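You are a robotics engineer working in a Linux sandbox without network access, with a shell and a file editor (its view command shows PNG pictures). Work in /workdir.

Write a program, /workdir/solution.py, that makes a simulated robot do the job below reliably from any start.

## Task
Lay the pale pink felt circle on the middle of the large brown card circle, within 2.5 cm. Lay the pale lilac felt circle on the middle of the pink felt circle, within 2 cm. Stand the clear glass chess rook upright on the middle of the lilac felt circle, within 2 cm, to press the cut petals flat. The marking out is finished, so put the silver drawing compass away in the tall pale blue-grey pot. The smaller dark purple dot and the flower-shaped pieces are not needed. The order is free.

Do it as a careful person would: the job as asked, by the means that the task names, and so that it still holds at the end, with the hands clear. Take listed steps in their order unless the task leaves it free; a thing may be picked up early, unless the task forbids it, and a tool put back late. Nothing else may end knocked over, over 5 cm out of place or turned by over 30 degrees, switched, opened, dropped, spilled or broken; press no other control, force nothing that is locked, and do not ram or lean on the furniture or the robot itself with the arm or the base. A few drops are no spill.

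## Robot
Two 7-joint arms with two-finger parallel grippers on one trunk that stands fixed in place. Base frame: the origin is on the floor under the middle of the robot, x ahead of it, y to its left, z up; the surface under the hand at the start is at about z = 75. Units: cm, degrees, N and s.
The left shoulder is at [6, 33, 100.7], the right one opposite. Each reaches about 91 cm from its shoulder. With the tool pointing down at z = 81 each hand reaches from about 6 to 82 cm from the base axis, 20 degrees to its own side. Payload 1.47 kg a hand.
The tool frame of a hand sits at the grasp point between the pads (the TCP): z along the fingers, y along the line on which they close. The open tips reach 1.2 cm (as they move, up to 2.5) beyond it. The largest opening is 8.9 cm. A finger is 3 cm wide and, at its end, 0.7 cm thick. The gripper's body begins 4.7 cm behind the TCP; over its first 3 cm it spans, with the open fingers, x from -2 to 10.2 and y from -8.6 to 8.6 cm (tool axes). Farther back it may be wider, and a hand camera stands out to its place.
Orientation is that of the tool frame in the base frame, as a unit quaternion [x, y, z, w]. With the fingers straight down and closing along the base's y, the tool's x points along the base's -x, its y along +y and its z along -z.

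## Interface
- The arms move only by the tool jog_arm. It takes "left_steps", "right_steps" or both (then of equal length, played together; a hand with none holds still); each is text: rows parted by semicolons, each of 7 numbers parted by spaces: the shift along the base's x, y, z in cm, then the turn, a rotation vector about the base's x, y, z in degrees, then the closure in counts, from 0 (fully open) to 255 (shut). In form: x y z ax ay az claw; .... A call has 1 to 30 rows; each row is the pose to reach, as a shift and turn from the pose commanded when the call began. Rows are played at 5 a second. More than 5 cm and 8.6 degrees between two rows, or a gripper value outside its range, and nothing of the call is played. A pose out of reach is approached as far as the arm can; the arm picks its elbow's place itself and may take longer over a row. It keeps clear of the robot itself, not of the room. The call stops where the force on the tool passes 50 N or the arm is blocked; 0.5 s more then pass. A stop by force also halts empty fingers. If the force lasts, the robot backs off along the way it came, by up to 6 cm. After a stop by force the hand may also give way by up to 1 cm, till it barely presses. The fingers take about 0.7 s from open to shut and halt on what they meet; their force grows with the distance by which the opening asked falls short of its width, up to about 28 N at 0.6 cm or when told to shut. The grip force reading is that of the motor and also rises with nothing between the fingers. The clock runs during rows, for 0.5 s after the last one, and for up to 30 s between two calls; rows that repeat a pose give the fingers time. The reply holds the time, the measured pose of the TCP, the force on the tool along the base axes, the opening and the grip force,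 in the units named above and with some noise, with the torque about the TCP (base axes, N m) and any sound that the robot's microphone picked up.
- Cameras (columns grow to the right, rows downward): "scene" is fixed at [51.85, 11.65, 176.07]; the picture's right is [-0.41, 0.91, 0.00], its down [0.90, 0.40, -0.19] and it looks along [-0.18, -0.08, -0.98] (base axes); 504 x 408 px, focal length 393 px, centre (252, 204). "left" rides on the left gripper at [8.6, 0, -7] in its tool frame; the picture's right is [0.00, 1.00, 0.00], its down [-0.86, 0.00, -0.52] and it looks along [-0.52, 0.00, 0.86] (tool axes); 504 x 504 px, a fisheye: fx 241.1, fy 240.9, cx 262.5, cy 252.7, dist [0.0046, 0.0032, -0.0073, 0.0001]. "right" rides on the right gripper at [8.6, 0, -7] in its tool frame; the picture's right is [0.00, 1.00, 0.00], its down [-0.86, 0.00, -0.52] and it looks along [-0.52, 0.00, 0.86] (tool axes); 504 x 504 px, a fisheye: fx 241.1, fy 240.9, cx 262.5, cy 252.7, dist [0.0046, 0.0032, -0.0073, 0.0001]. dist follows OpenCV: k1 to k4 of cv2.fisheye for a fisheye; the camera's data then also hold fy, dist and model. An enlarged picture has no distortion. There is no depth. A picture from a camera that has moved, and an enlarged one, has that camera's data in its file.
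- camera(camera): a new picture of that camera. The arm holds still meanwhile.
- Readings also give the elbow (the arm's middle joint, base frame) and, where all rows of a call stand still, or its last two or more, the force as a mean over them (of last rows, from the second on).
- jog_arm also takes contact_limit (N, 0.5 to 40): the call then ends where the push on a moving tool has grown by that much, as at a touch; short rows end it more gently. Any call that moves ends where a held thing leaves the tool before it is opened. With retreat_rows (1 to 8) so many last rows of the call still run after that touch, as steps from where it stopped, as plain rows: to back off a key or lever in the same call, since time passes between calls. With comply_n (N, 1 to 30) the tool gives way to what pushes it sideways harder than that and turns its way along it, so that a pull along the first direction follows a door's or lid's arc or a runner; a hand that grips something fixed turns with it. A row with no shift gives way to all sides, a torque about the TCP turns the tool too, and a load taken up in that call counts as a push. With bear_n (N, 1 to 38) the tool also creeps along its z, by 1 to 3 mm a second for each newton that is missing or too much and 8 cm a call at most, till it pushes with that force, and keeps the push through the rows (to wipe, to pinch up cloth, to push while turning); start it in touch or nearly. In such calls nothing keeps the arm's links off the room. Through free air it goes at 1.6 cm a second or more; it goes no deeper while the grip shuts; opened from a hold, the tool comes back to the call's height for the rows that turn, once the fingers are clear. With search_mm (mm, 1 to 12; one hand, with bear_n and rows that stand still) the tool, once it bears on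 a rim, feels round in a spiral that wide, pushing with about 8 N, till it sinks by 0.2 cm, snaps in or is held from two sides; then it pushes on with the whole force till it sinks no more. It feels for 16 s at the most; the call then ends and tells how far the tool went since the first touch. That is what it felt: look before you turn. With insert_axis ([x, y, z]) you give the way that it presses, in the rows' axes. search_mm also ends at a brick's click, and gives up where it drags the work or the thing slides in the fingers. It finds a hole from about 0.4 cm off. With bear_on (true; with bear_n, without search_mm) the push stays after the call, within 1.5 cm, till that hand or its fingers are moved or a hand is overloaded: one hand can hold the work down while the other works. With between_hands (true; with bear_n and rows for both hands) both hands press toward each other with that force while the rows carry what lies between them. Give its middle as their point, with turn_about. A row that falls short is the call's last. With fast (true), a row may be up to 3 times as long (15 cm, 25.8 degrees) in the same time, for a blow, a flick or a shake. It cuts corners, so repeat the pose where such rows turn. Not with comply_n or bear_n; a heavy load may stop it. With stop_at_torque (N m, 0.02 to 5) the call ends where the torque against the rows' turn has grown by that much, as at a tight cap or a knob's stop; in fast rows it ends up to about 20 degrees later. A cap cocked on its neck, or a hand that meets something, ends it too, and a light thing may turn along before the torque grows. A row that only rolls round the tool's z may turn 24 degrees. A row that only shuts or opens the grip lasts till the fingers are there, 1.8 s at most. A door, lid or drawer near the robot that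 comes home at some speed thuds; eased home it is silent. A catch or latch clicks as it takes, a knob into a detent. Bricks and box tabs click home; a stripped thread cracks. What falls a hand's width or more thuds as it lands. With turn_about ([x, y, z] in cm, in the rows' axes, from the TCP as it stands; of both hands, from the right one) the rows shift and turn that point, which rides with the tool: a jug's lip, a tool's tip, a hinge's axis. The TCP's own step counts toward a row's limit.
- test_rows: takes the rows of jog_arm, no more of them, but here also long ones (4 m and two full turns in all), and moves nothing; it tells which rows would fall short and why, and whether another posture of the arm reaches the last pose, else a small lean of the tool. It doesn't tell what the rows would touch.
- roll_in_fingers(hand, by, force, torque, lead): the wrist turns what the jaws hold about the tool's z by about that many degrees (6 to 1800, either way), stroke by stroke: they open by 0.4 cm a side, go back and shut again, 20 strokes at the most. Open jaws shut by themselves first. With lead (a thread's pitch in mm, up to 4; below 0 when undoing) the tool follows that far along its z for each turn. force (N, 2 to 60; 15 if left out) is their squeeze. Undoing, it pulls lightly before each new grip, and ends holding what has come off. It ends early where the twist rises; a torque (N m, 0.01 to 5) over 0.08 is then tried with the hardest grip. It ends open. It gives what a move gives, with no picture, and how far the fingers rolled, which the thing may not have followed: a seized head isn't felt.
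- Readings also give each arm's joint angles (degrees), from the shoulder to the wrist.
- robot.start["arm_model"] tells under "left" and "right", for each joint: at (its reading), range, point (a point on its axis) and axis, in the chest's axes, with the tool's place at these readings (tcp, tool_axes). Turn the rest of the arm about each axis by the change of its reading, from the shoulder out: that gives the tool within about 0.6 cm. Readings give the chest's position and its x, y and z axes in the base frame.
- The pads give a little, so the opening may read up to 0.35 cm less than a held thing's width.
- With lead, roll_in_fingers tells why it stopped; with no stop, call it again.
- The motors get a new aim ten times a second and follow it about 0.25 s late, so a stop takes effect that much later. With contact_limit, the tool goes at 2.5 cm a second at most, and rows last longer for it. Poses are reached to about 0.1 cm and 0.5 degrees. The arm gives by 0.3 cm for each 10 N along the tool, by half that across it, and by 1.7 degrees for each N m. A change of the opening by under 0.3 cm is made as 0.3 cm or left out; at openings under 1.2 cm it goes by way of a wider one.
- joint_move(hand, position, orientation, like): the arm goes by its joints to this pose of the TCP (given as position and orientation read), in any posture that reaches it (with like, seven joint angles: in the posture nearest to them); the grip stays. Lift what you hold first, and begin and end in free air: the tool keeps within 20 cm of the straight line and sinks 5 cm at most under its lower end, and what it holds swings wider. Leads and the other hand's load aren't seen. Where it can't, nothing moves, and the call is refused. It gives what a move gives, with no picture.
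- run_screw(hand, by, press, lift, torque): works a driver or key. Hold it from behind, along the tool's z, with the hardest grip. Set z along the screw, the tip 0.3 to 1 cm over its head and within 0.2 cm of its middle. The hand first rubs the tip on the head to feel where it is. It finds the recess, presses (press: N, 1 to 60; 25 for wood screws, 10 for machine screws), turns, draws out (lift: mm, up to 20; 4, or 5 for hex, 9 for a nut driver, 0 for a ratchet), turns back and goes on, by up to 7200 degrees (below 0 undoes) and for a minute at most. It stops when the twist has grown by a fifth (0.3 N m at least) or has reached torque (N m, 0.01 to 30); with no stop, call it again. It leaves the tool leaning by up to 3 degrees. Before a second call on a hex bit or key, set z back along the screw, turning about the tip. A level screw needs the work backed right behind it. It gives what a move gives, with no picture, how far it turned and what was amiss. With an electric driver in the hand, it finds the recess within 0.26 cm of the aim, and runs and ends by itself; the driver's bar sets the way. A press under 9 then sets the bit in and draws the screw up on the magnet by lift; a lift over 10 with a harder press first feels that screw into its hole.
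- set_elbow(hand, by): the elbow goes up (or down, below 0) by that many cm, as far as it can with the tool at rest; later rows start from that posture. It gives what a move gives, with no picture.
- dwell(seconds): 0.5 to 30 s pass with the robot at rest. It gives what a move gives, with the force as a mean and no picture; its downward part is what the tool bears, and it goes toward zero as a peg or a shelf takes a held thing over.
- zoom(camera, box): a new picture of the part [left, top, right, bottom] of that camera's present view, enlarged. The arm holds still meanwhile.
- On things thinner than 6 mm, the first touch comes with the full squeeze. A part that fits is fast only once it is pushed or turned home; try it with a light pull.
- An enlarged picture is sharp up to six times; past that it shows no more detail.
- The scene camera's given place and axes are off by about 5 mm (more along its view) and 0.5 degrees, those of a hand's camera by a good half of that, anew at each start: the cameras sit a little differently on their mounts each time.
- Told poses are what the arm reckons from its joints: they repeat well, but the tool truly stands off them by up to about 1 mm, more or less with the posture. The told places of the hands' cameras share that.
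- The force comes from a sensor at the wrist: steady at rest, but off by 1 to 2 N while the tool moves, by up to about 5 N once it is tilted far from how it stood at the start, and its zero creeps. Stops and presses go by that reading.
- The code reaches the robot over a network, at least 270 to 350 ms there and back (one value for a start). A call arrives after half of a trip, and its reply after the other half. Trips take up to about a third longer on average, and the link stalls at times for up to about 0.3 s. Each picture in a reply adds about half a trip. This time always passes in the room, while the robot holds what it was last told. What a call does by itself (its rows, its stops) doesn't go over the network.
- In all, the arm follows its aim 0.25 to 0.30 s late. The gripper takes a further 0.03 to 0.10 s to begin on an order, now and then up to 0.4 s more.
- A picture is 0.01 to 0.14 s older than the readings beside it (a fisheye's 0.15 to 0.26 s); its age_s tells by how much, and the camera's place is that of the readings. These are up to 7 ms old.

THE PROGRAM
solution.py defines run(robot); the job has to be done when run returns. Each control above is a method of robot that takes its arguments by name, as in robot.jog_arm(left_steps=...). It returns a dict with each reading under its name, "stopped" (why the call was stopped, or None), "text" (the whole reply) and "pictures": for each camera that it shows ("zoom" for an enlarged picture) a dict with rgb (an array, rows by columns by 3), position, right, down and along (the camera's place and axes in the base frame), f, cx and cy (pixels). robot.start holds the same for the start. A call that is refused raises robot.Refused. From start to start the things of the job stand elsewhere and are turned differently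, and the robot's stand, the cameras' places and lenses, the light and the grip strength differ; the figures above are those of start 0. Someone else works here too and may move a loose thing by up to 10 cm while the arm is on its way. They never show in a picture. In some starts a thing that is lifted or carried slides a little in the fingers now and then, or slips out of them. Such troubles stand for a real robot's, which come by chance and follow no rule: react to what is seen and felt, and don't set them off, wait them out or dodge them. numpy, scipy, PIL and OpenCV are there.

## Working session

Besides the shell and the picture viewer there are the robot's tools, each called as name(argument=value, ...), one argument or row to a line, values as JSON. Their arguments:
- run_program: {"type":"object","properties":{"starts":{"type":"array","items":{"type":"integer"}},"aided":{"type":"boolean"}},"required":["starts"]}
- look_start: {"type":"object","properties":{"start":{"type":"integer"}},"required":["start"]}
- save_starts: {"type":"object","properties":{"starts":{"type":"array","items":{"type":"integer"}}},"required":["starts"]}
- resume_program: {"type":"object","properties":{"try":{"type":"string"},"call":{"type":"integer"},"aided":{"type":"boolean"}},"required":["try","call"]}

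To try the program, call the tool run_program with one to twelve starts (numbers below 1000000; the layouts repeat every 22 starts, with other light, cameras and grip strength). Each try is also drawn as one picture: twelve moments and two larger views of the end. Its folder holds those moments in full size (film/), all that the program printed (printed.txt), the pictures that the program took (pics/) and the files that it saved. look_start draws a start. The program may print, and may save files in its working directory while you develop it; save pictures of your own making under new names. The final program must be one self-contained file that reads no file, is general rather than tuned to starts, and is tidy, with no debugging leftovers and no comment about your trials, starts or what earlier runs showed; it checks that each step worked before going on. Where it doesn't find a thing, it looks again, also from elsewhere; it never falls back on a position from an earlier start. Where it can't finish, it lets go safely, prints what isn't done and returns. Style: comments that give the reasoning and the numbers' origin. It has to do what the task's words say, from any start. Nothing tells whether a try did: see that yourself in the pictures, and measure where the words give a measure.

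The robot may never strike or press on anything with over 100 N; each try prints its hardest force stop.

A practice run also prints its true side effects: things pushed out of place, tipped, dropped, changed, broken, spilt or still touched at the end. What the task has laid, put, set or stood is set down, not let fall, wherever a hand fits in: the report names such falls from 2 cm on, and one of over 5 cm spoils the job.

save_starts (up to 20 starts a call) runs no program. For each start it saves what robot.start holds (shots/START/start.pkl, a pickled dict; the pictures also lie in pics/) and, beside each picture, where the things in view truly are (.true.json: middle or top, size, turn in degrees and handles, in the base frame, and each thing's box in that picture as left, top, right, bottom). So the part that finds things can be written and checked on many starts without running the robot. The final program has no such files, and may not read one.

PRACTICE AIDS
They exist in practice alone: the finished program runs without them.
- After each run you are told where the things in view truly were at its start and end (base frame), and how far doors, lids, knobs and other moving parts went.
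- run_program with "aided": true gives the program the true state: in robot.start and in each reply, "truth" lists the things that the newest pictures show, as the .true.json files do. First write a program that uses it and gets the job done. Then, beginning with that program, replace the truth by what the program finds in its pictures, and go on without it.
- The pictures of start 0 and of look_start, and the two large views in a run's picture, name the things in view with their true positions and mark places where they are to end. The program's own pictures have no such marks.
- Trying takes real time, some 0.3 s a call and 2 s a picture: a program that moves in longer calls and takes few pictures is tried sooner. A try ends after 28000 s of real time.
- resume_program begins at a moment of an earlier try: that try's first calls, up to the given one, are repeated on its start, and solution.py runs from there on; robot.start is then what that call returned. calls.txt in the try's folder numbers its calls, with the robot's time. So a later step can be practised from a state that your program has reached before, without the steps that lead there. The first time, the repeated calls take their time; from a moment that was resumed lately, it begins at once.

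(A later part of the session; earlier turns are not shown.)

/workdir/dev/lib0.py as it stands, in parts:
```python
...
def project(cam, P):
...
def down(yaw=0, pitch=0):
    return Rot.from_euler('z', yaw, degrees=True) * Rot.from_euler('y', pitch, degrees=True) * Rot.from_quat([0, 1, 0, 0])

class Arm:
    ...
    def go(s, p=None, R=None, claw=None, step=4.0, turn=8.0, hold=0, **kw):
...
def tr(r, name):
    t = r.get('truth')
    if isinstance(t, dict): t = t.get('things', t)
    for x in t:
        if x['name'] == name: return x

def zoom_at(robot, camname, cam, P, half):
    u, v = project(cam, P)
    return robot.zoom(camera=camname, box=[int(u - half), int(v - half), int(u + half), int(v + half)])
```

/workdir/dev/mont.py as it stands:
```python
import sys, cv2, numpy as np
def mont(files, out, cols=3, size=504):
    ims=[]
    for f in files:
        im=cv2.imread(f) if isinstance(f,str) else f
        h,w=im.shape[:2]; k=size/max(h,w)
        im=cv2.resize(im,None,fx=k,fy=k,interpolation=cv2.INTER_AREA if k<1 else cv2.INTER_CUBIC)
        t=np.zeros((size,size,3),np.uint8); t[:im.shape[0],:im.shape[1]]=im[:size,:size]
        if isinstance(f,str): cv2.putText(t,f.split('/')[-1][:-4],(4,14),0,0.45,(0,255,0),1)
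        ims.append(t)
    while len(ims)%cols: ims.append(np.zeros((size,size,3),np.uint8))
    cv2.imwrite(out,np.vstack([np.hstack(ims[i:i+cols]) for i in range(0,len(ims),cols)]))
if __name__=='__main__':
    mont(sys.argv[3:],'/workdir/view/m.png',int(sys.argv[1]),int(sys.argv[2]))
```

View /workdir/view/m.png

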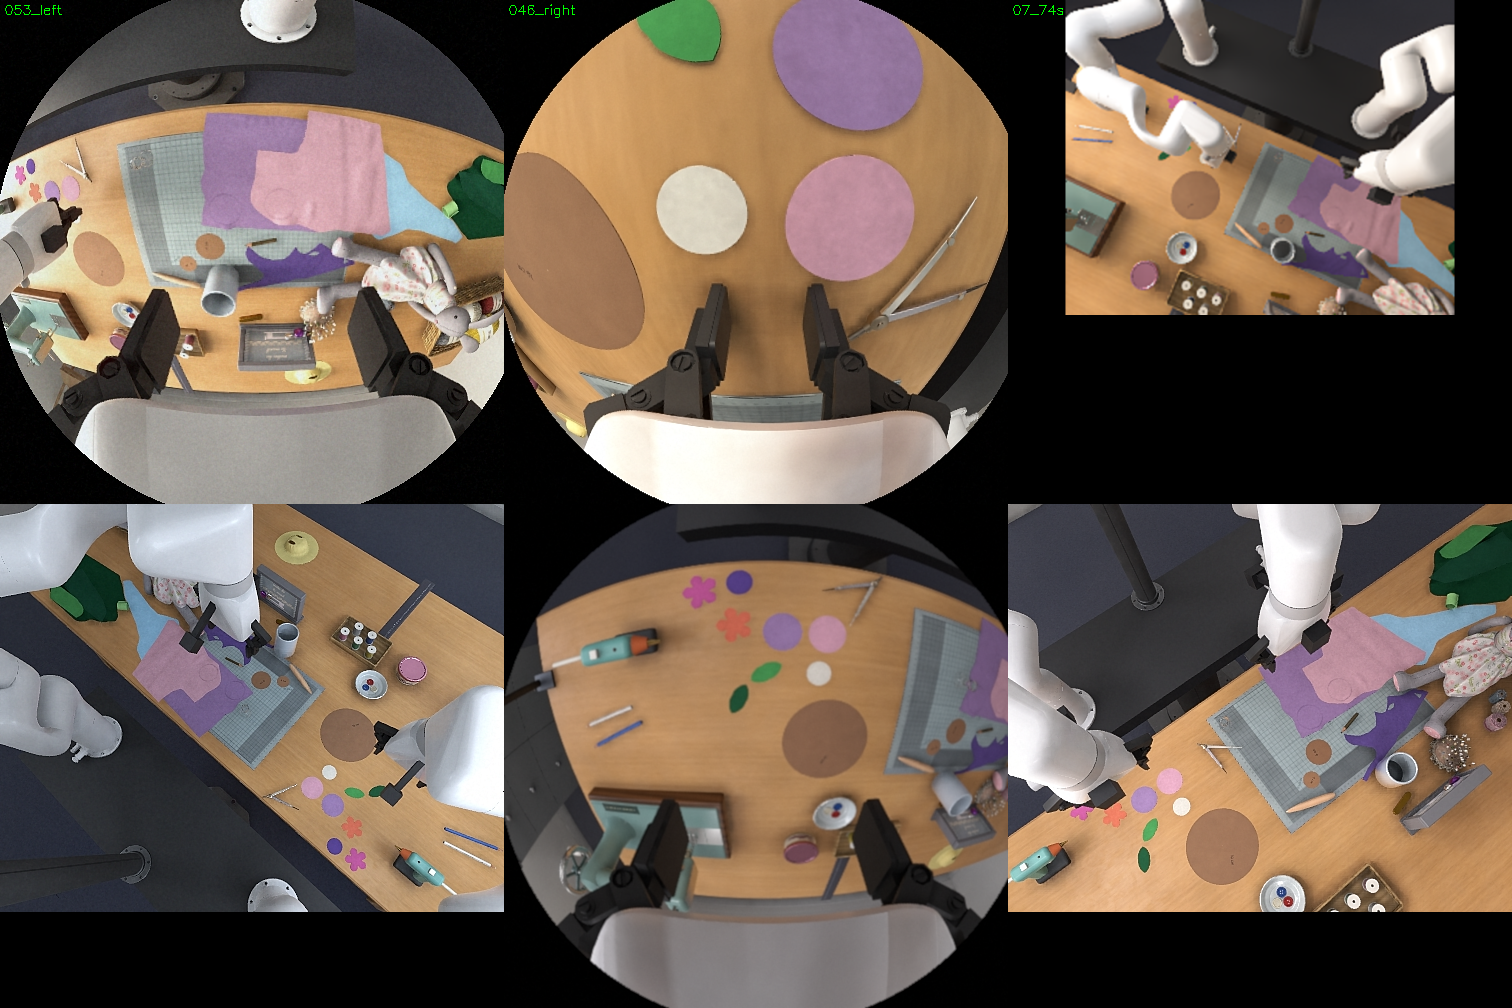

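```bash
cd /workdir; sed -i "s/print(s.side, 'to'.*/print(s.side[0], np.round(p, 2), claw, kw or '', '->', r[s.side + '_position'], 'F', r[s.side + '_wrist_force'], 'o', r[s.side + '_opening'], r[s.side + '_finger_force'], (r['stopped'] or '')[30:70])/" dev/lib0.py; cat dev/lib0.py > solution.py; cat >> solution.py <<'E'

def claw_for(w): return int(round((8.89 - w) / 8.89 * 254))
def show(r, n):
    t = tr(r, n); print(n, t and (t['centre'], t.get('top_z'), t.get('lies_open'), t.get('own_corners')))
def felt(robot, R, name, dst, w, F):
    c = robot.camera(camera='scene')
    pink = np.array(tr(c, name)['centre'])
    R.go([pink[0], pink[1], 82], down(0), claw=claw_for(w))
    R.go([pink[0], pink[1], 78.4])
    r = R.go([pink[0], pink[1], 76], step=0.15, contact_limit=2)
    robot.camera(camera='right')
    r = R.go(hold=4, bear_n=F)
    r = robot.jog_arm(right_steps='; '.join('0 0 0 0 0 0 %d' % c for c in list(np.linspace(claw_for(w), 255, 6)) + [255, 255]), bear_n=F)
    print('closed', r['right_position'], r['right_wrist_force'], r['right_opening'], r['right_finger_force'], r['stopped'])
    R.claw = 255; R.p = np.array(r['right_position'])
    robot.camera(camera='right')
    r = R.go(R.p + [0, 0, 4], step=1)
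    robot.camera(camera='right')
    c = robot.camera(camera='left'); zoom_at(robot, 'left', c['pictures']['left'], R.p - [0, 0, 2], 30)
    show(c, name)
    R.go([dst[0], dst[1], R.p[2]])
    R.go([dst[0], dst[1], 78.4])
    r = R.go([dst[0], dst[1], 76], step=0.15, contact_limit=2)
    R.go(R.p + [0, 0, 0.2])
    R.go(claw=claw_for(5), hold=3)
    robot.camera(camera='right')
    R.go(R.p + [0, 0, 6])
    c = robot.camera(camera='right')
    show(c, name)
def run(robot):
    W = {}
    L, R = Arm(robot, 'left', W), Arm(robot, 'right', W)
    S = robot.start
    card = np.array(tr(S, 'large card circle')['centre'])
    L.go([45, 25, 100])
    felt(robot, R, 'pink felt circle', card, 4.0, 5)
    felt(robot, R, 'lilac felt circle', card, 3.0, 3)
E
```

```text
(no output)
```

run_program(
  starts=[0],
  aided=true,
)

```text
start 0: the program crashed; ended at 17 s after 13 calls; force stops 0; side effects: round pink is still touched; picture: runs/006_start0/film.png
truly, at the start (base frame, cm): pink felt circle middle [35.0, -12.5, 75.1], its own corners [[32.9, -10.4, 75.1], [32.9, -14.6, 75.1], [37.1, -14.6, 75.1], [37.1, -10.4, 75.1]], 100% lying open; large card circle middle [54.0, -11.0, 75.0], its own corners [[48.3, -5.3, 75.0], [48.3, -16.7, 75.0], [59.7, -16.7, 75.0], [59.7, -5.3, 75.0]], 100% lying open; lilac felt circle middle [35.0, -19.5, 75.1], its own corners [[32.9, -17.4, 75.1], [32.9, -21.6, 75.1], [37.1, -21.6, 75.1], [37.1, -17.4, 75.1]], 100% lying open; glass chess rook middle [31.6, 9.1, 77.8], turned -78.0 degrees; drawing compass middle [29.3, -6.6, 75.4], turned 3.0 degrees; pencil pot middle [57.9, 21.5, 79.8], turned 170.0 degrees; small white felt dot middle [41.5, -13.5, 75.1], its own corners [[40.1, -12.1, 75.1], [40.1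, -14.9, 75.1], [42.9, -14.9, 75.1], [42.9, -12.1, 75.1]], 100% lying open; light felt leaf middle [41.5, -22.0, 75.1], its own corners [[40.2, -19.5, 75.1], [40.8, -23.4, 75.1], [42.8, -24.5, 75.1], [42.2, -20.6, 75.1]], 100% lying open; dark felt leaf middle [46.2, -26.6, 75.1], its own corners [[43.5, -25.2, 75.1], [44.6, -27.3, 75.1], [48.5, -27.8, 75.1], [47.4, -25.7, 75.1]], 100% lying open; compass leg middle [30.6, -10.0, 75.3], turned to 48.1 degrees (shut 8.0, open 90.0); coral felt flower middle [33.8, -26.8, 75.1], its own corners [[32.1, -24.5, 75.1], [31.0, -27.7, 75.1], [36.6, -27.7, 75.1], [35.5, -24.5, 75.1]], 100% lying open; glue gun switch middle [35.0, -43.0, 87.6], slid to 0.0 (shut 0.0, open 1.2); glue gun trigger middle [35.0, -41.2, 82.1], slid to -0.0 (shut 0.0, open 1.2); small purple felt dot middle [27.0, -26.0, 75.1], its own corners [[25.6, -24.6, 75.1], [25.6, -27.4, 75.1], [28.4, -27.4, 75.1], [28.4, -24.6, 75.1]], 100% lying open; cordless glue gun middle [35.0, -40.9, 81.1], turned -90.0 degrees; pink felt flower middle [28.0, -32.0, 75.1], its own corners [[26.3, -29.7, 75.1], [25.2, -32.9, 75.1], [30.8, -32.9, 75.1], [29.7, -29.7, 75.1]], 100% lying open
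truly, at the end (base frame, cm): pink felt circle middle [35.0, -12.5, 79.2], its own corners [[33.0, -12.2, 78.6], [33.0, -12.9, 78.5], [37.1, -12.7, 78.5], [37.0, -12.1, 78.5]], 28% lying open; large card circle middle [54.0, -11.0, 75.0], its own corners [[48.3, -5.3, 75.0], [48.3, -16.7, 75.0], [59.7, -16.7, 75.0], [59.7, -5.3, 75.0]], 100% lying open; lilac felt circle middle [35.0, -19.5, 75.1], its own corners [[32.9, -17.4, 75.1], [32.9, -21.6, 75.1], [37.1, -21.6, 75.1], [37.1, -17.4, 75.1]], 100% lying open; glass chess rook middle [31.6, 9.1, 77.8], turned -78.0 degrees; drawing compass middle [29.3, -6.6, 75.4], turned 3.0 degrees; pencil pot middle [57.9, 21.5, 79.8], turned 170.0 degrees; compass leg middle [30.6, -10.0, 75.3], turned to 48.1 degrees (shut 8.0, open 90.0); small white felt dot middle [41.5, -13.5, 75.1], its own corners [[40.1, -12.1, 75.1], [40.1, -14.9, 75.1], [42.9, -14.9, 75.1], [42.9, -12.1, 75.1]], 100% lying open; light felt leaf middle [41.5, -22.0, 75.1], its own corners [[40.2, -19.5, 75.1], [40.8, -23.4, 75.1], [42.8, -24.5, 75.1], [42.2, -20.6, 75.1]], 100% lying open; coral felt flower middle [33.8, -26.8, 75.1], its own corners [[32.1, -24.5, 75.1], [31.0, -27.7, 75.1], [36.6, -27.7, 75.1], [35.5, -24.5, 75.1]], 100% lying open; small purple felt dot middle [27.0, -26.0, 75.1], its own corners [[25.6, -24.6, 75.1], [25.6, -27.4, 75.1], [28.4, -27.4, 75.1], [28.4, -24.6, 75.1]], 100% lying open; dark felt leaf middle [46.2, -26.6, 75.1], its own corners [[43.5, -25.2, 75.1], [44.6, -27.3, 75.1], [48.5, -27.8, 75.1], [47.4, -25.7, 75.1]], 100% lying open; pink felt flower middle [28.0, -32.0, 75.1], its own corners [[26.3, -29.7, 75.1], [25.2, -32.9, 75.1], [30.8, -32.9, 75.1], [29.7, -29.7, 75.1]], 100% lying open; cutting mat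 middle [44.6, 25.6, 75.1], turned -90.0 degrees; short pencil middle [49.5, 29.5, 75.7], turned -78.0 degrees; medium card circle middle [50.5, 19.3, 75.3], its own corners [[48.3, 21.5, 75.3], [48.3, 17.2, 75.3], [52.7, 17.2, 75.3], [52.7, 21.5, 75.3]], 100% lying open
truly, parts that move: compass leg turns from 8 (shut) to 90 (open) degrees: 48.1 at the start, 48.1 to 48.1 on the way, 48.1 at the end; glue gun switch slides from 0 (shut) to 12 (open) mm: 0 at the start, 0 to 0 on the way, 0 at the end; glue gun trigger slides from 0 (shut) to 12 (open) mm: -0 at the start, -0 to -0 on the way, -0 at the end
l [ 45.  25. 100.] 0  -> [44.98, 24.98, 100.03] F [-0.5, -0.2, 0.0] o 8.89 0.1 
r [ 35.  -12.5  82. ] 140  -> [34.98, -12.48, 81.96] F [0.3, 0.0, 0.1] o 3.99 0.0 
r [ 35.  -12.5  78.4] 140  -> [34.95, -12.46, 78.34] F [0.2, -0.2, -0.2] o 3.99 0.0 
r [ 35.  -12.5  76. ] 140 {'contact_limit': 2} -> [35.04, -12.47, 77.59] F [0.1, -0.1, 1.1] o 3.99 0.6  the force on the tool changed by as muc
r [ 35.04 -12.47  77.59] 140 {'bear_n': 5} -> [35.06, -12.44, 77.56] F [-0.9, -1.0, 5.3] o 3.99 0.1 
closed [35.12, -12.44, 77.63] [0.4, -0.4, 4.5] 0.28 28.1 None
r [ 35.12 -12.44  81.63] 255  -> [35.03, -12.46, 81.39] F [-0.1, -0.1, 0.1] o 0.28 28.0 
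Traceback (most recent call last):
  File "solution.py", line 88, in run
    felt(robot, R, 'pink felt circle', card, 4.0, 5)
    ~~~~^^^^^^^^^^^^^^^^^^^^^^^^^^^^^^^^^^^^^^^^^^^^
  File "solution.py", line 71, in felt
    c = robot.camera(camera='left'); zoom_at(robot, 'left', c['pictures']['left'], R.p - [0, 0, 2], 30)
                                     ~~~~~~~^^^^^^^^^^^^^^^^^^^^^^^^^^^^^^^^^^^^^^^^^^^^^^^^^^^^^^^^^^^
  File "solution.py", line 52, in zoom_at
    return robot.zoom(camera=camname, box=[int(u - half), int(v - half), int(u + half), int(v + half)])
           ~~~~~~~~~~^^^^^^^^^^^^^^^^^^^^^^^^^^^^^^^^^^^^^^^^^^^^^^^^^^^^^^^^^^^^^^^^^^^^^^^^^^^^^^^^^^
Refused: -3 is not a number from 0 to 504
```

```bash
cd /workdir; python3 - <<'E'
s=open('dev/lib0.py').read()
s=s.replace("    u, v = project(cam, P)\n","    u, v = project(cam, P)\n    u = np.clip(u, half, cam['rgb'].shape[1] - half); v = np.clip(v, half, cam['rgb'].shape[0] - half)\n")
s+='''
def claw_for(w): return int(round((8.89 - w) / 8.89 * 254))
def show(r, n):
    t = tr(r, n); print(n, t and {k: t[k] for k in ('centre', 'top_z', 'lies_open', 'yaw', 'tilt', 'foot_top_z', 'pivot', 'now') if k in t})
def spy(robot, cam, P, half=42):
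    c = robot.camera(camera=cam); return zoom_at(robot, cam, c['pictures'][cam], P, half)
'''
open('dev/lib0.py','w').write(s)
E
cat dev/lib0.py > solution.py; cat >> solution.py <<'E'

def felt(robot, R, name, dst, w, F):
    c = robot.camera(camera='scene')
    pink = np.array(tr(c, name)['centre'])
    R.go([pink[0], pink[1], 82], down(0), claw=claw_for(w))
    R.go([pink[0], pink[1], 78.4])
    r = R.go([pink[0], pink[1], 76], step=0.15, contact_limit=2)
    r = R.go(hold=4, bear_n=F)
    r = robot.jog_arm(right_steps='; '.join('0 0 0 0 0 0 %d' % c for c in list(np.linspace(claw_for(w), 255, 6)) + [255, 255]), bear_n=F)
    print('closed', r['right_position'], r['right_wrist_force'], r['right_opening'], r['right_finger_force'], r['stopped'])
    R.claw = 255; R.p = np.array(r['right_position'])
    r = R.go(R.p + [0, 0, 4], step=1)
    robot.camera(camera='right')
    R.go([dst[0], dst[1], R.p[2]])
    R.go([dst[0], dst[1], 78.4])
    r = R.go([dst[0], dst[1], 76], step=0.15, contact_limit=2)
    R.go(R.p + [0, 0, 0.2])
    R.go(claw=claw_for(5), hold=3)
    robot.camera(camera='right')
    R.go(R.p + [0, 0, 6])
    c = robot.camera(camera='right')
    show(c, name)
def run(robot):
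    W = {}
    L, R = Arm(robot, 'left', W), Arm(robot, 'right', W)
    S = robot.start
    card = np.array(tr(S, 'large card circle')['centre'])
    rook = np.array(tr(S, 'glass chess rook')['centre'])
    L.go([45, 25, 100])
    felt(robot, R, 'pink felt circle', card, 4.0, 5)
    felt(robot, R, 'lilac felt circle', card, 3.0, 3)
    R.go([rook[0] + 22, rook[1] - 15, 84], down(-30)); spy(robot, 'right', rook, 42)
    R.go([rook[0], rook[1], 88], down(0), claw=claw_for(6))
    R.go([rook[0], rook[1], 80.0], step=1)
    R.go(claw=255, hold=4)
    R.go([rook[0], rook[1], 81.2], step=0.5)
    robot.camera(camera='right')
    R.go([card[0], card[1], 81.2], step=2)
    R.go([card[0], card[1], 79], step=0.1, contact_limit=2)
    R.go(claw=claw_for(6), hold=4)
    R.go(R.p + [0, 0, 8], step=2)
    c = robot.camera(camera='right'); show(c, 'glass chess rook')
E
```

```text
(no output)
```

run_program(
  starts=[0],
  aided=true,
)

```text
start 0: the program ran to its end; ended at 78 s after 46 calls; force stops 0; side effects: none; picture: runs/007_start0/film.png
truly, at the start (base frame, cm): pink felt circle middle [35.0, -12.5, 75.1], its own corners [[32.9, -10.4, 75.1], [32.9, -14.6, 75.1], [37.1, -14.6, 75.1], [37.1, -10.4, 75.1]], 100% lying open; large card circle middle [54.0, -11.0, 75.0], its own corners [[48.3, -5.3, 75.0], [48.3, -16.7, 75.0], [59.7, -16.7, 75.0], [59.7, -5.3, 75.0]], 100% lying open; lilac felt circle middle [35.0, -19.5, 75.1], its own corners [[32.9, -17.4, 75.1], [32.9, -21.6, 75.1], [37.1, -21.6, 75.1], [37.1, -17.4, 75.1]], 100% lying open; glass chess rook middle [31.6, 9.1, 77.8], turned -78.0 degrees; drawing compass middle [29.3, -6.6, 75.4], turned 3.0 degrees; pencil pot middle [57.9, 21.5, 79.8], turned 170.0 degrees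; small white felt dot middle [41.5, -13.5, 75.1], its own corners [[40.1, -12.1, 75.1], [40.1, -14.9, 75.1], [42.9, -14.9, 75.1], [42.9, -12.1, 75.1]], 100% lying open; light felt leaf middle [41.5, -22.0, 75.1], its own corners [[40.2, -19.5, 75.1], [40.8, -23.4, 75.1], [42.8, -24.5, 75.1], [42.2, -20.6, 75.1]], 100% lying open; dark felt leaf middle [46.2, -26.6, 75.1], its own corners [[43.5, -25.2, 75.1], [44.6, -27.3, 75.1], [48.5, -27.8, 75.1], [47.4, -25.7, 75.1]], 100% lying open; compass leg middle [30.6, -10.0, 75.3], turned to 48.1 degrees (shut 8.0, open 90.0); coral felt flower middle [33.8, -26.8, 75.1], its own corners [[32.1, -24.5, 75.1], [31.0, -27.7, 75.1], [36.6, -27.7, 75.1], [35.5, -24.5, 75.1]], 100% lying open; glue gun switch middle [35.0, -43.0, 87.6], slid to 0.0 (shut 0.0, open 1.2); glue gun trigger middle [35.0, -41.2, 82.1], slid to -0.0 (shut 0.0, open 1.2); small purple felt dot middle [27.0, -26.0, 75.1], its own corners [[25.6, -24.6, 75.1], [25.6, -27.4, 75.1], [28.4, -27.4, 75.1], [28.4, -24.6, 75.1]], 100% lying open; cordless glue gun middle [35.0, -40.9, 81.1], turned -90.0 degrees; pink felt flower middle [28.0, -32.0, 75.1], its own corners [[26.3, -29.7, 75.1], [25.2, -32.9, 75.1], [30.8, -32.9, 75.1], [29.7, -29.7, 75.1]], 100% lying open
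truly, at the end (base frame, cm): pink felt circle middle [54.7, -13.0, 75.3], its own corners [[52.1, -11.7, 75.2], [53.3, -15.5, 75.3], [57.3, -14.2, 75.3], [56.2, -10.5, 75.2]], 100% lying open; large card circle middle [54.3, -11.0, 75.0], its own corners [[48.5, -5.3, 75.0], [48.6, -16.8, 75.0], [60.0, -16.7, 75.0], [60.0, -5.3, 75.0]], 100% lying open; lilac felt circle middle [54.8, -13.0, 75.8], its own corners [[52.3, -12.3, 75.4], [53.2, -15.0, 75.6], [57.2, -13.7, 75.5], [56.3, -11.0, 75.4]], 81% lying open; glass chess rook middle [53.9, -10.5, 77.7], turned -78.0 degrees; drawing compass middle [29.3, -6.6, 75.4], turned 3.0 degrees; pencil pot middle [57.9, 21.5, 79.8], turned 170.0 degrees; small white felt dot middle [41.5, -13.5, 75.1], its own corners [[40.1, -12.1, 75.1], [40.1, -14.9, 75.1], [42.9, -14.9, 75.1], [42.9, -12.1, 75.1]], 100% lying open; button middle [69.3, -6.3, 75.9], turned -30.0 degrees; button middle [70.5, -8.4, 75.9], turned -90.0 degrees; button dish middle [70.5, -7.0, 76.2], turned -90.0 degrees; light felt leaf middle [41.5, -22.0, 75.1], its own corners [[40.2, -19.5, 75.1], [40.8, -23.4, 75.1], [42.8, -24.5, 75.1], [42.2, -20.6, 75.1]], 100% lying open; dark felt leaf middle [46.2, -26.6, 75.1], its own corners [[43.5, -25.2, 75.1], [44.6, -27.3, 75.1], [48.5, -27.8, 75.1], [47.4, -25.7, 75.1]], 100% lying open; button middle [71.7, -6.3, 75.9], turned -60.0 degrees; cutting mat middle [44.6, 25.6, 75.1], turned -90.0 degrees; short pencil middle [49.5, 29.5, 75.7], turned -78.0 degrees; wooden stuffing stick middle [58.5, 10.3, 75.9], turned -108.0 degrees
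truly, parts that move: compass leg turns from 8 (shut) to 90 (open) degrees: 48.1 at the start, 48.1 to 48.1 on the way, 48.1 at the end; glue gun switch slides from 0 (shut) to 12 (open) mm: 0 at the start, 0 to 0 on the way, 0 at the end; glue gun trigger slides from 0 (shut) to 12 (open) mm: -0 at the start, -0 to -0 on the way, -0 at the end
 the force on the tool changed by as muc
r [ 53.94 -11.08  77.94] 255  -> [53.94, -11.07, 77.93] F [0.1, 0.2, 0.0] o 0.28 27.9 
r [ 53.94 -11.08  77.94] 111  -> [53.95, -11.07, 77.94] F [0.0, 0.3, -0.1] o 5.04 0.0 
r [ 53.94 -11.08  83.94] 111  -> [53.9, -11.04, 83.95] F [0.2, 0.8, -0.2] o 5.04 0.0 
pink felt circle {'centre': [54.0, -11.1, 76.0], 'top_z': 77.2, 'lies_open': 0.7}
r [ 35.  -19.5  82. ] 168  -> [34.97, -19.44, 81.94] F [0.2, -0.2, 0.0] o 3.04 0.0 
r [ 35.  -19.5  78.4] 168  -> [35.0, -19.49, 78.36] F [0.1, -0.4, -0.2] o 3.04 0.1 
r [ 35.  -19.5  76. ] 168 {'contact_limit': 2} -> [35.02, -19.49, 77.67] F [0.4, -0.2, 0.7] o 3.04 0.0  the force on the tool changed by as muc
r [ 35.02 -19.49  77.67] 168 {'bear_n': 3} -> [35.05, -19.47, 77.65] F [0.6, -0.1, 3.0] o 3.04 0.3 
closed [35.01, -19.47, 77.64] [0.3, -0.5, 3.2] 0.28 9.4 None
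r [ 35.01 -19.47  81.64] 255  -> [34.98, -19.51, 81.63] F [0.1, -0.2, 0.2] o 0.28 9.3 
r [ 54.   -11.    81.64] 255  -> [53.98, -11.03, 81.52] F [0.0, 0.1, -0.1] o 0.28 9.4 
r [ 54.  -11.   78.4] 255  -> [53.98, -11.02, 78.39] F [0.4, -0.2, 0.7] o 0.28 9.1 
r [ 54. -11.  76.] 255 {'contact_limit': 2} -> [54.01, -10.96, 77.86] F [0.0, -0.5, 1.6] o 0.28 9.1  the force on the tool changed by as muc
r [ 54.01 -10.96  78.06] 255  -> [53.99, -11.05, 77.99] F [0.0, -0.4, 0.4] o 0.28 9.0 
r [ 54.01 -10.96  78.06] 111  -> [53.97, -11.0, 78.0] F [0.2, -0.2, -0.1] o 5.0 0.1 
r [ 54.01 -10.96  84.06] 111  -> [53.97, -10.99, 83.95] F [0.4, -0.3, -0.4] o 5.0 0.1 
lilac felt circle {'centre': [54.0, -11.1, 76.1], 'top_z': 77.1, 'lies_open': 0.78}
r [53.6 -5.9 84. ] 111  -> [53.56, -5.91, 83.93] F [0.4, -0.4, -0.1] o 5.0 0.0 
r [31.6  9.1 88. ] 83  -> [31.52, 9.06, 87.95] F [0.5, -0.4, 0.3] o 5.98 0.0 
r [31.6  9.1 80. ] 83  -> [31.54, 9.02, 79.9] F [0.0, -0.2, -0.1] o 5.98 0.1 
r [31.6  9.1 80. ] 255  -> [31.56, 9.06, 79.93] F [0.0, -0.3, 0.0] o 1.99 28.3 
r [31.6  9.1 81.2] 255  -> [31.57, 9.02, 81.16] F [0.2, -0.1, -0.4] o 1.99 27.9 
r [ 54.  -11.   81.2] 255  -> [53.91, -11.02, 81.09] F [-0.4, 0.0, -0.3] o 1.99 27.7 
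r [ 54. -11.  79.] 255 {'contact_limit': 2} -> [54.04, -11.01, 80.01] F [0.0, -0.1, 1.8] o 1.99 28.3 : the force on the tool changed by as mu
r [ 54.04 -11.01  80.01] 83  -> [54.03, -11.03, 79.96] F [0.2, 0.0, -0.2] o 5.98 0.2 
r [ 54.04 -11.01  88.01] 83  -> [53.92, -11.05, 87.92] F [-0.1, -0.3, -0.4] o 5.98 0.1 
glass chess rook {'centre': [53.9, -10.5, 77.7], 'yaw': -78.0, 'tilt': 10, 'foot_top_z': [75.0, 80.5]}
```

```bash
cd /workdir; head -12 runs/007_start0/printed.txt;  python3 dev/mont.py 4 400 $(ls runs/007_start0/pics/*.png | grep -v -E "000_|scene")
```

```text
l [ 45.  25. 100.] 0  -> [44.98, 24.98, 100.03] F [-0.5, -0.2, 0.0] o 8.89 0.1 
r [ 35.  -12.5  82. ] 140  -> [34.98, -12.48, 81.96] F [0.3, 0.0, 0.1] o 3.99 0.0 
r [ 35.  -12.5  78.4] 140  -> [34.95, -12.46, 78.34] F [0.2, -0.2, -0.2] o 3.99 0.0 
r [ 35.  -12.5  76. ] 140 {'contact_limit': 2} -> [35.04, -12.47, 77.59] F [0.1, -0.1, 1.1] o 3.99 0.6  the force on the tool changed by as muc
r [ 35.04 -12.47  77.59] 140 {'bear_n': 5} -> [35.06, -12.44, 77.56] F [0.4, -1.0, 5.0] o 3.99 0.3 
closed [35.07, -12.44, 77.63] [-0.4, -0.7, 6.0] 0.28 27.9 None
r [ 35.07 -12.44  81.63] 255  -> [34.98, -12.52, 81.46] F [0.0, -0.1, 0.1] o 0.28 28.3 
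r [ 54.   -11.    81.63] 255  -> [53.91, -11.01, 81.43] F [-0.1, 0.2, 0.0] o 0.28 27.9 
r [ 54.  -11.   78.4] 255  -> [53.98, -11.05, 78.34] F [0.1, 0.2, 0.0] o 0.28 27.7 
r [ 54. -11.  76.] 255 {'contact_limit': 2} -> [53.94, -11.08, 77.74] F [-0.1, -0.2, 0.9] o 0.28 27.7  the force on the tool changed by as muc
r [ 53.94 -11.08  77.94] 255  -> [53.94, -11.07, 77.93] F [0.1, 0.2, 0.0] o 0.28 27.9 
r [ 53.94 -11.08  77.94] 111  -> [53.95, -11.07, 77.94] F [0.0, 0.3, -0.1] o 5.04 0.0 
```

View /workdir/view/m.png

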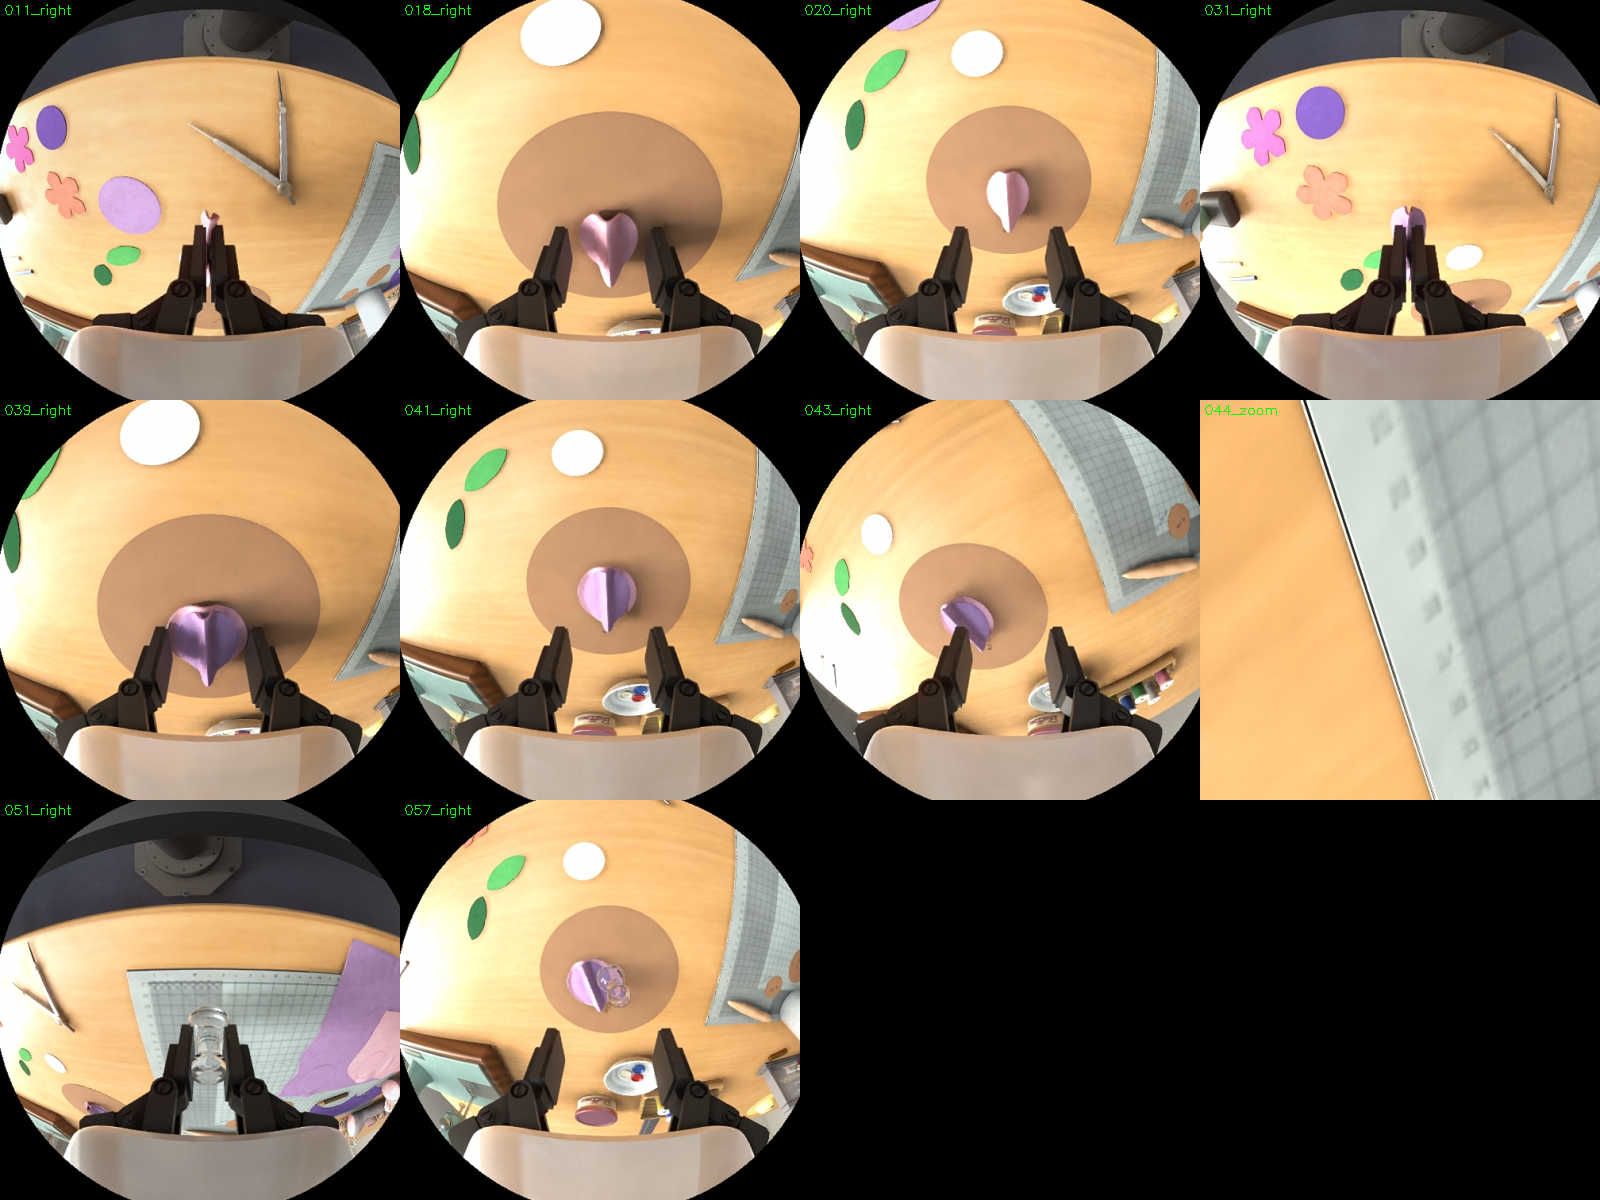

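```bash
cd /workdir; cat dev/lib0.py > solution.py; cat >> solution.py <<'E'

def claws(robot, A, cs, **kw):
    r = robot.jog_arm(**{A.side + '_steps': '; '.join('0 0 0 0 0 0 %d' % c for c in cs)}, **kw)
    s = A.side
    print('claws', r[s + '_position'], r[s + '_wrist_force'], r[s + '_opening'], r[s + '_finger_force'], r['stopped'])
    A.claw = int(cs[-1]); A.p = np.array(r[s + '_position'])
    return r
def felt(robot, R, name, dst, w, F):
    c = robot.camera(camera='scene')
    pink = np.array(tr(c, name)['centre'])
    R.go([pink[0], pink[1], 82], down(0), claw=claw_for(w))
    R.go([pink[0], pink[1], 78.4])
    r = R.go([pink[0], pink[1], 76], step=0.15, contact_limit=2)
    r = R.go(hold=2, bear_n=F)
    claws(robot, R, list(np.linspace(claw_for(w), 255, 6)) + [255, 255], bear_n=F)
    r = R.go(R.p + [0, 0, 3], step=1)
    R.go([dst[0], dst[1], R.p[2]])
    R.go([dst[0], dst[1], 78.4])
    r = R.go([dst[0], dst[1], 76], step=0.15, contact_limit=2)
    r = R.go(hold=2, bear_n=F)
    claws(robot, R, list(np.linspace(255, claw_for(w + 0.5), 8)) + [claw_for(w + 0.5)] * 2, bear_n=F)
    show(robot.camera(camera='right'), name)
    R.go(R.p + [0, 0, 6])
    c = robot.camera(camera='right')
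    show(c, name)
def run(robot):
    W = {}
    L, R = Arm(robot, 'left', W), Arm(robot, 'right', W)
    S = robot.start
    card = np.array(tr(S, 'large card circle')['centre'])
    pot = np.array(tr(S, 'pencil pot')['centre'])
    L.go([40, 30, 105])
    felt(robot, R, 'pink felt circle', card, 3.0, 3)
    felt(robot, R, 'lilac felt circle', card, 3.0, 3)
    R.go([45, -30, 100])
    piv = np.array(tr(S, 'compass leg')['pivot']); yaw = tr(S, 'drawing compass')['yaw'] + 26
    h = np.array([math.cos(math.radians(yaw)), math.sin(math.radians(yaw)), 0])
    g = piv - h * 0.9
    L.go([35, 5, 100], down(100))
    L.go([g[0], g[1], 95], down(yaw + 180), claw=claw_for(4.5))
    robot.camera(camera='left')
    L.go([g[0], g[1], 78.3]); robot.camera(camera='left')
    L.go([g[0], g[1], 76], step=0.15, contact_limit=2)
    L.go(L.p + [0, 0, 0.2])
    claws(robot, L, list(np.linspace(L.claw, 255, 10)) + [255, 255])
    c = robot.camera(camera='left'); show(c, 'compass leg'); show(c, 'drawing compass')
    spy(robot, 'right', g)
    L.go(L.p + [0, 0, 4], step=1)
    c = robot.camera(camera='left'); show(c, 'compass leg'); show(c, 'drawing compass')
    L.go([40, 10, 95], down(180))
    r = L.go([pot[0] - 8, pot[1], 100], down(180, -70))
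    print(r['text'])
    c = robot.camera(camera='left'); show(c, 'compass leg'); show(c, 'drawing compass')
    R.go([55, -10, 95], down(-60, -20))
    spy(robot, 'right', L.p + [2, 0, -5], 60)
E
```

```text
(no output)
```

run_program(
  starts=[0],
  aided=true,
)

```text
start 0: the program ran to its end; ended at 91 s after 51 calls; force stops 0; side effects: compass is still touched; compass leg is still touched; picture: runs/008_start0/film.png
truly, at the start (base frame, cm): pink felt circle middle [35.0, -12.5, 75.1], its own corners [[32.9, -10.4, 75.1], [32.9, -14.6, 75.1], [37.1, -14.6, 75.1], [37.1, -10.4, 75.1]], 100% lying open; large card circle middle [54.0, -11.0, 75.0], its own corners [[48.3, -5.3, 75.0], [48.3, -16.7, 75.0], [59.7, -16.7, 75.0], [59.7, -5.3, 75.0]], 100% lying open; lilac felt circle middle [35.0, -19.5, 75.1], its own corners [[32.9, -17.4, 75.1], [32.9, -21.6, 75.1], [37.1, -21.6, 75.1], [37.1, -17.4, 75.1]], 100% lying open; glass chess rook middle [31.6, 9.1, 77.8], turned -78.0 degrees; drawing compass middle [29.3, -6.6, 75.4], turned 3.0 degrees; pencil pot middle [57.9, 21.5, 79.8], turned 170.0 degrees; small white felt dot middle [41.5, -13.5, 75.1], its own corners [[40.1, -12.1, 75.1], [40.1, -14.9, 75.1], [42.9, -14.9, 75.1], [42.9, -12.1, 75.1]], 100% lying open; light felt leaf middle [41.5, -22.0, 75.1], its own corners [[40.2, -19.5, 75.1], [40.8, -23.4, 75.1], [42.8, -24.5, 75.1], [42.2, -20.6, 75.1]], 100% lying open; dark felt leaf middle [46.2, -26.6, 75.1], its own corners [[43.5, -25.2, 75.1], [44.6, -27.3, 75.1], [48.5, -27.8, 75.1], [47.4, -25.7, 75.1]], 100% lying open; compass leg middle [30.6, -10.0, 75.3], turned to 48.1 degrees (shut 8.0, open 90.0); coral felt flower middle [33.8, -26.8,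 75.1], its own corners [[32.1, -24.5, 75.1], [31.0, -27.7, 75.1], [36.6, -27.7, 75.1], [35.5, -24.5, 75.1]], 100% lying open; glue gun switch middle [35.0, -43.0, 87.6], slid to 0.0 (shut 0.0, open 1.2); glue gun trigger middle [35.0, -41.2, 82.1], slid to -0.0 (shut 0.0, open 1.2); small purple felt dot middle [27.0, -26.0, 75.1], its own corners [[25.6, -24.6, 75.1], [25.6, -27.4, 75.1], [28.4, -27.4, 75.1], [28.4, -24.6, 75.1]], 100% lying open; cordless glue gun middle [35.0, -40.9, 81.1], turned -90.0 degrees; pink felt flower middle [28.0, -32.0, 75.1], its own corners [[26.3, -29.7, 75.1], [25.2, -32.9, 75.1], [30.8, -32.9, 75.1], [29.7, -29.7, 75.1]], 100% lying open
truly, at the end (base frame, cm): pink felt circle middle [54.0, -11.4, 75.3], its own corners [[51.9, -9.5, 75.2], [52.0, -13.5, 75.3], [56.2, -13.3, 75.3], [56.1, -9.4, 75.2]], 100% lying open; large card circle middle [54.2, -11.0, 75.0], its own corners [[48.4, -5.3, 75.0], [48.4, -16.7, 75.0], [59.9, -16.7, 75.0], [59.9, -5.2, 75.0]], 100% lying open; lilac felt circle middle [54.0, -11.1, 75.8], its own corners [[51.8, -9.5, 75.4], [51.9, -12.9, 75.5], [56.2, -12.7, 75.5], [56.0, -9.4, 75.5]], 91% lying open; glass chess rook middle [31.6, 9.1, 77.8], turned -78.0 degrees; drawing compass middle [46.0, 21.3, 100.7], turned -24.0 degrees; compass leg middle [45.7, 20.0, 101.3], turned to 12.2 degrees (shut 8.0, open 90.0); button middle [69.3, -6.3, 75.9], turned -30.0 degrees; small white felt dot middle [41.5, -13.5, 75.1], its own corners [[40.1, -12.1, 75.1], [40.1, -14.9, 75.1], [42.9, -14.9, 75.1], [42.9, -12.1, 75.1]], 100% lying open; medium card circle middle [50.5, 19.3, 75.3], its own corners [[48.3, 21.5, 75.3], [48.3, 17.2, 75.3], [52.7, 17.2, 75.3], [52.7, 21.5, 75.3]], 100% lying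 open; button middle [70.5, -8.4, 75.9], turned -90.0 degrees; button dish middle [70.5, -7.0, 76.2], turned -90.0 degrees; cutting mat middle [44.6, 25.6, 75.1], turned -90.0 degrees; button middle [71.7, -6.3, 75.9], turned -60.0 degrees; small card circle middle [54.6, 13.9, 75.3], its own corners [[53.2, 15.3, 75.3], [53.2, 12.5, 75.3], [55.9, 12.5, 75.3], [55.9, 15.3, 75.3]], 100% lying open; light felt leaf middle [41.5, -22.0, 75.1], its own corners [[40.2, -19.5, 75.1], [40.8, -23.4, 75.1], [42.8, -24.5, 75.1], [42.2, -20.6, 75.1]], 100% lying open; dark felt leaf middle [46.2, -26.6, 75.1], its own corners [[43.5, -25.2, 75.1], [44.6, -27.3, 75.1], [48.5, -27.8, 75.1], [47.4, -25.7, 75.1]], 100% lying open
truly, parts that move: compass leg turns from 8 (shut) to 90 (open) degrees: 48.1 at the start, 12.2 to 48.1 on the way, 12.2 at the end; glue gun switch slides from 0 (shut) to 12 (open) mm: 0 at the start, 0 to 0 on the way, 0 at the end; glue gun trigger slides from 0 (shut) to 12 (open) mm: -0 at the start, -0 to -0 on the way, -0 at the end; glue stick slides from 0 (shut) to 68 (open) mm: 0 at the start, 0 to 0 on the way, 0 at the end
 0.0 
lilac felt circle {'centre': [54.0, -11.1, 75.8], 'top_z': 76.6, 'lies_open': 0.91}
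r [ 45. -30. 100.] 154  -> [44.95, -29.94, 99.88] F [-0.1, -0.5, 0.1] o 3.53 0.1 
l [ 35.   5. 100.] 0  -> [34.98, 4.93, 99.94] F [0.3, -0.4, -0.2] o 8.89 0.1 
l [32.01 -7.04 95.  ] 125  -> [31.97, -7.06, 95.02] F [0.1, -0.2, -0.5] o 4.55 0.2 
l [32.01 -7.04 78.3 ] 125  -> [32.0, -7.12, 78.26] F [0.2, -0.1, 0.1] o 4.55 0.2 
l [32.01 -7.04 76.  ] 125 {'contact_limit': 2} -> [31.97, -7.09, 77.33] F [-0.1, 0.1, 0.1] o 4.55 0.1 the force on the tool changed by as much
l [31.97 -7.09 77.53] 125  -> [31.97, -7.09, 77.56] F [-0.2, -0.1, -0.1] o 4.55 0.0 
claws [31.97, -7.09, 77.54] [-0.4, 0.2, -0.1] 1.19 27.9 None
compass leg {'centre': [29.5, -9.0, 75.3], 'pivot': [32.9, -6.6, 75.4], 'now': 12.6}
drawing compass {'centre': [29.5, -7.4, 75.4], 'yaw': 17.0, 'tilt': 1, 'foot_top_z': [74.8, 75.9]}
l [31.97 -7.09 81.54] 255  -> [31.94, -7.06, 81.53] F [0.0, 0.0, -0.6] o 1.19 28.3 
compass leg {'centre': [29.5, -8.9, 79.3], 'pivot': [32.9, -6.6, 79.4], 'now': 12.5}
drawing compass {'centre': [29.5, -7.4, 79.4], 'yaw': 17.0, 'tilt': 1, 'foot_top_z': [78.8, 79.9]}
l [40. 10. 95.] 255  -> [40.0, 10.05, 94.94] F [0.0, 0.0, -0.4] o 1.19 27.7 
l [ 49.9  21.5 100. ] 255  -> [49.03, 20.47, 99.52] F [-0.4, 0.1, 0.1] o 1.19 27.7 
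t: 87.0
left_position: [49.03, 20.47, 99.52]
left_orientation: [0.849, 0.002, -0.528, 0.0]
left_wrist_force: [-0.4, 0.1, 0.1]
left_moment: [-0.03, -0.07, 0.0]
left_opening: 1.19
left_finger_force: 27.7
left_joint angles: [11.5, 63.7, -9.3, 26.2, 23.3, 153.2, 16.9]
left_elbow: [34.2, 28.2, 108.98]
left hand out of reach, approached as far as the arm can: row 9 (row 9: the arm is stretched; short by 1.4 cm and 6.0 degrees)
right_position: [44.99, -29.94, 99.88]
right_orientation: [0.001, 1.0, 0.001, 0.0]
right_wrist_force: [0.0, -0.2, -0.1]
right_moment: [0.03, -0.01, 0.0]
right_opening: 3.53
right_finger_force: 0.1
right_joint angles: [47.5, -21.1, -38.0, 128.0, -13.6, 69.5, -163.6]
right_elbow: [3.91, -40.12, 129.5]
left joints allow a turn about the tool's z of: [210.0, -140.0]
chest position: [0.01, 0.01, 100.68]
chest axes: [[1.0, 0.0001, -0.0001], [-0.0001, 1.0, -0.0001], [0.0001, 0.0001, 1.0]]
compass leg {'centre': [45.7, 20.0, 101.3], 'pivot': [47.5, 20.4, 97.7], 'now': 12.3}
drawing compass {'centre': [46.0, 21.3, 100.7], 'yaw': -24.0, 'tilt': 63, 'foot_top_z': [95.7, 105.7]}
r [ 55. -10.  95.] 154  -> [55.03, -9.98, 94.85] F [-0.3, 0.0, -0.2] o 3.53 0.0
```

```bash
cd /workdir; head -30 runs/008_start0/printed.txt | grep -E "claws|felt|bear|limit";  python3 dev/mont.py 4 380 $(ls runs/008_start0/pics/*.png | grep -v -E "000_|scene" | sed -n '1,8p;10p;11p;13p;15p')
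```

```text
r [ 35.  -12.5  76. ] 168 {'contact_limit': 2} -> [35.02, -12.49, 77.65] F [0.2, -0.1, 0.7] o 3.08 0.0  the force on the tool changed by as muc
r [ 35.02 -12.49  77.65] 168 {'bear_n': 3} -> [35.04, -12.46, 77.63] F [0.5, -0.6, 3.4] o 3.08 0.1 
claws [35.0, -12.47, 77.62] [0.5, 0.2, 2.6] 0.24 27.3 None
r [ 54. -11.  76.] 255 {'contact_limit': 2} -> [54.04, -11.03, 77.74] F [0.1, 0.1, 1.1] o 0.24 27.9  the force on the tool changed by as muc
r [ 54.04 -11.03  77.74] 255 {'bear_n': 3} -> [54.07, -11.02, 77.7] F [-1.0, -0.4, 4.2] o 0.24 28.1 
claws [54.02, -11.03, 77.69] [-0.2, 0.2, 3.2] 3.53 0.1 None
pink felt circle {'centre': [54.0, -11.1, 75.2], 'top_z': 75.6, 'lies_open': 1.0}
pink felt circle {'centre': [54.0, -11.3, 75.4], 'top_z': 76.1, 'lies_open': 0.98}
r [ 35.  -19.5  76. ] 168 {'contact_limit': 2} -> [34.99, -19.48, 77.67] F [0.1, 0.1, 0.8] o 3.04 0.1  the force on the tool changed by as muc
r [ 34.99 -19.48  77.67] 168 {'bear_n': 3} -> [35.0, -19.47, 77.65] F [0.5, 0.1, 3.6] o 3.04 0.1 
claws [34.96, -19.48, 77.64] [-0.1, -0.4, 3.3] 0.28 28.1 None
r [ 54. -11.  76.] 255 {'contact_limit': 2} -> [54.04, -10.98, 77.86] F [0.3, -0.4, 1.3] o 0.28 27.3  the force on the tool changed by as muc
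r [ 54.04 -10.98  77.86] 255 {'bear_n': 3} -> [54.07, -10.97, 77.82] F [-0.6, -0.7, 4.1] o 0.28 27.6 
claws [54.05, -11.06, 77.79] [0.1, -0.2, 2.9] 3.53 0.1 None
lilac felt circle {'centre': [54.0, -10.8, 75.4], 'top_z': 76.0, 'lies_open': 1.0}
lilac felt circle {'centre': [54.0, -11.1, 75.8], 'top_z': 76.6, 'lies_open': 0.91}
```

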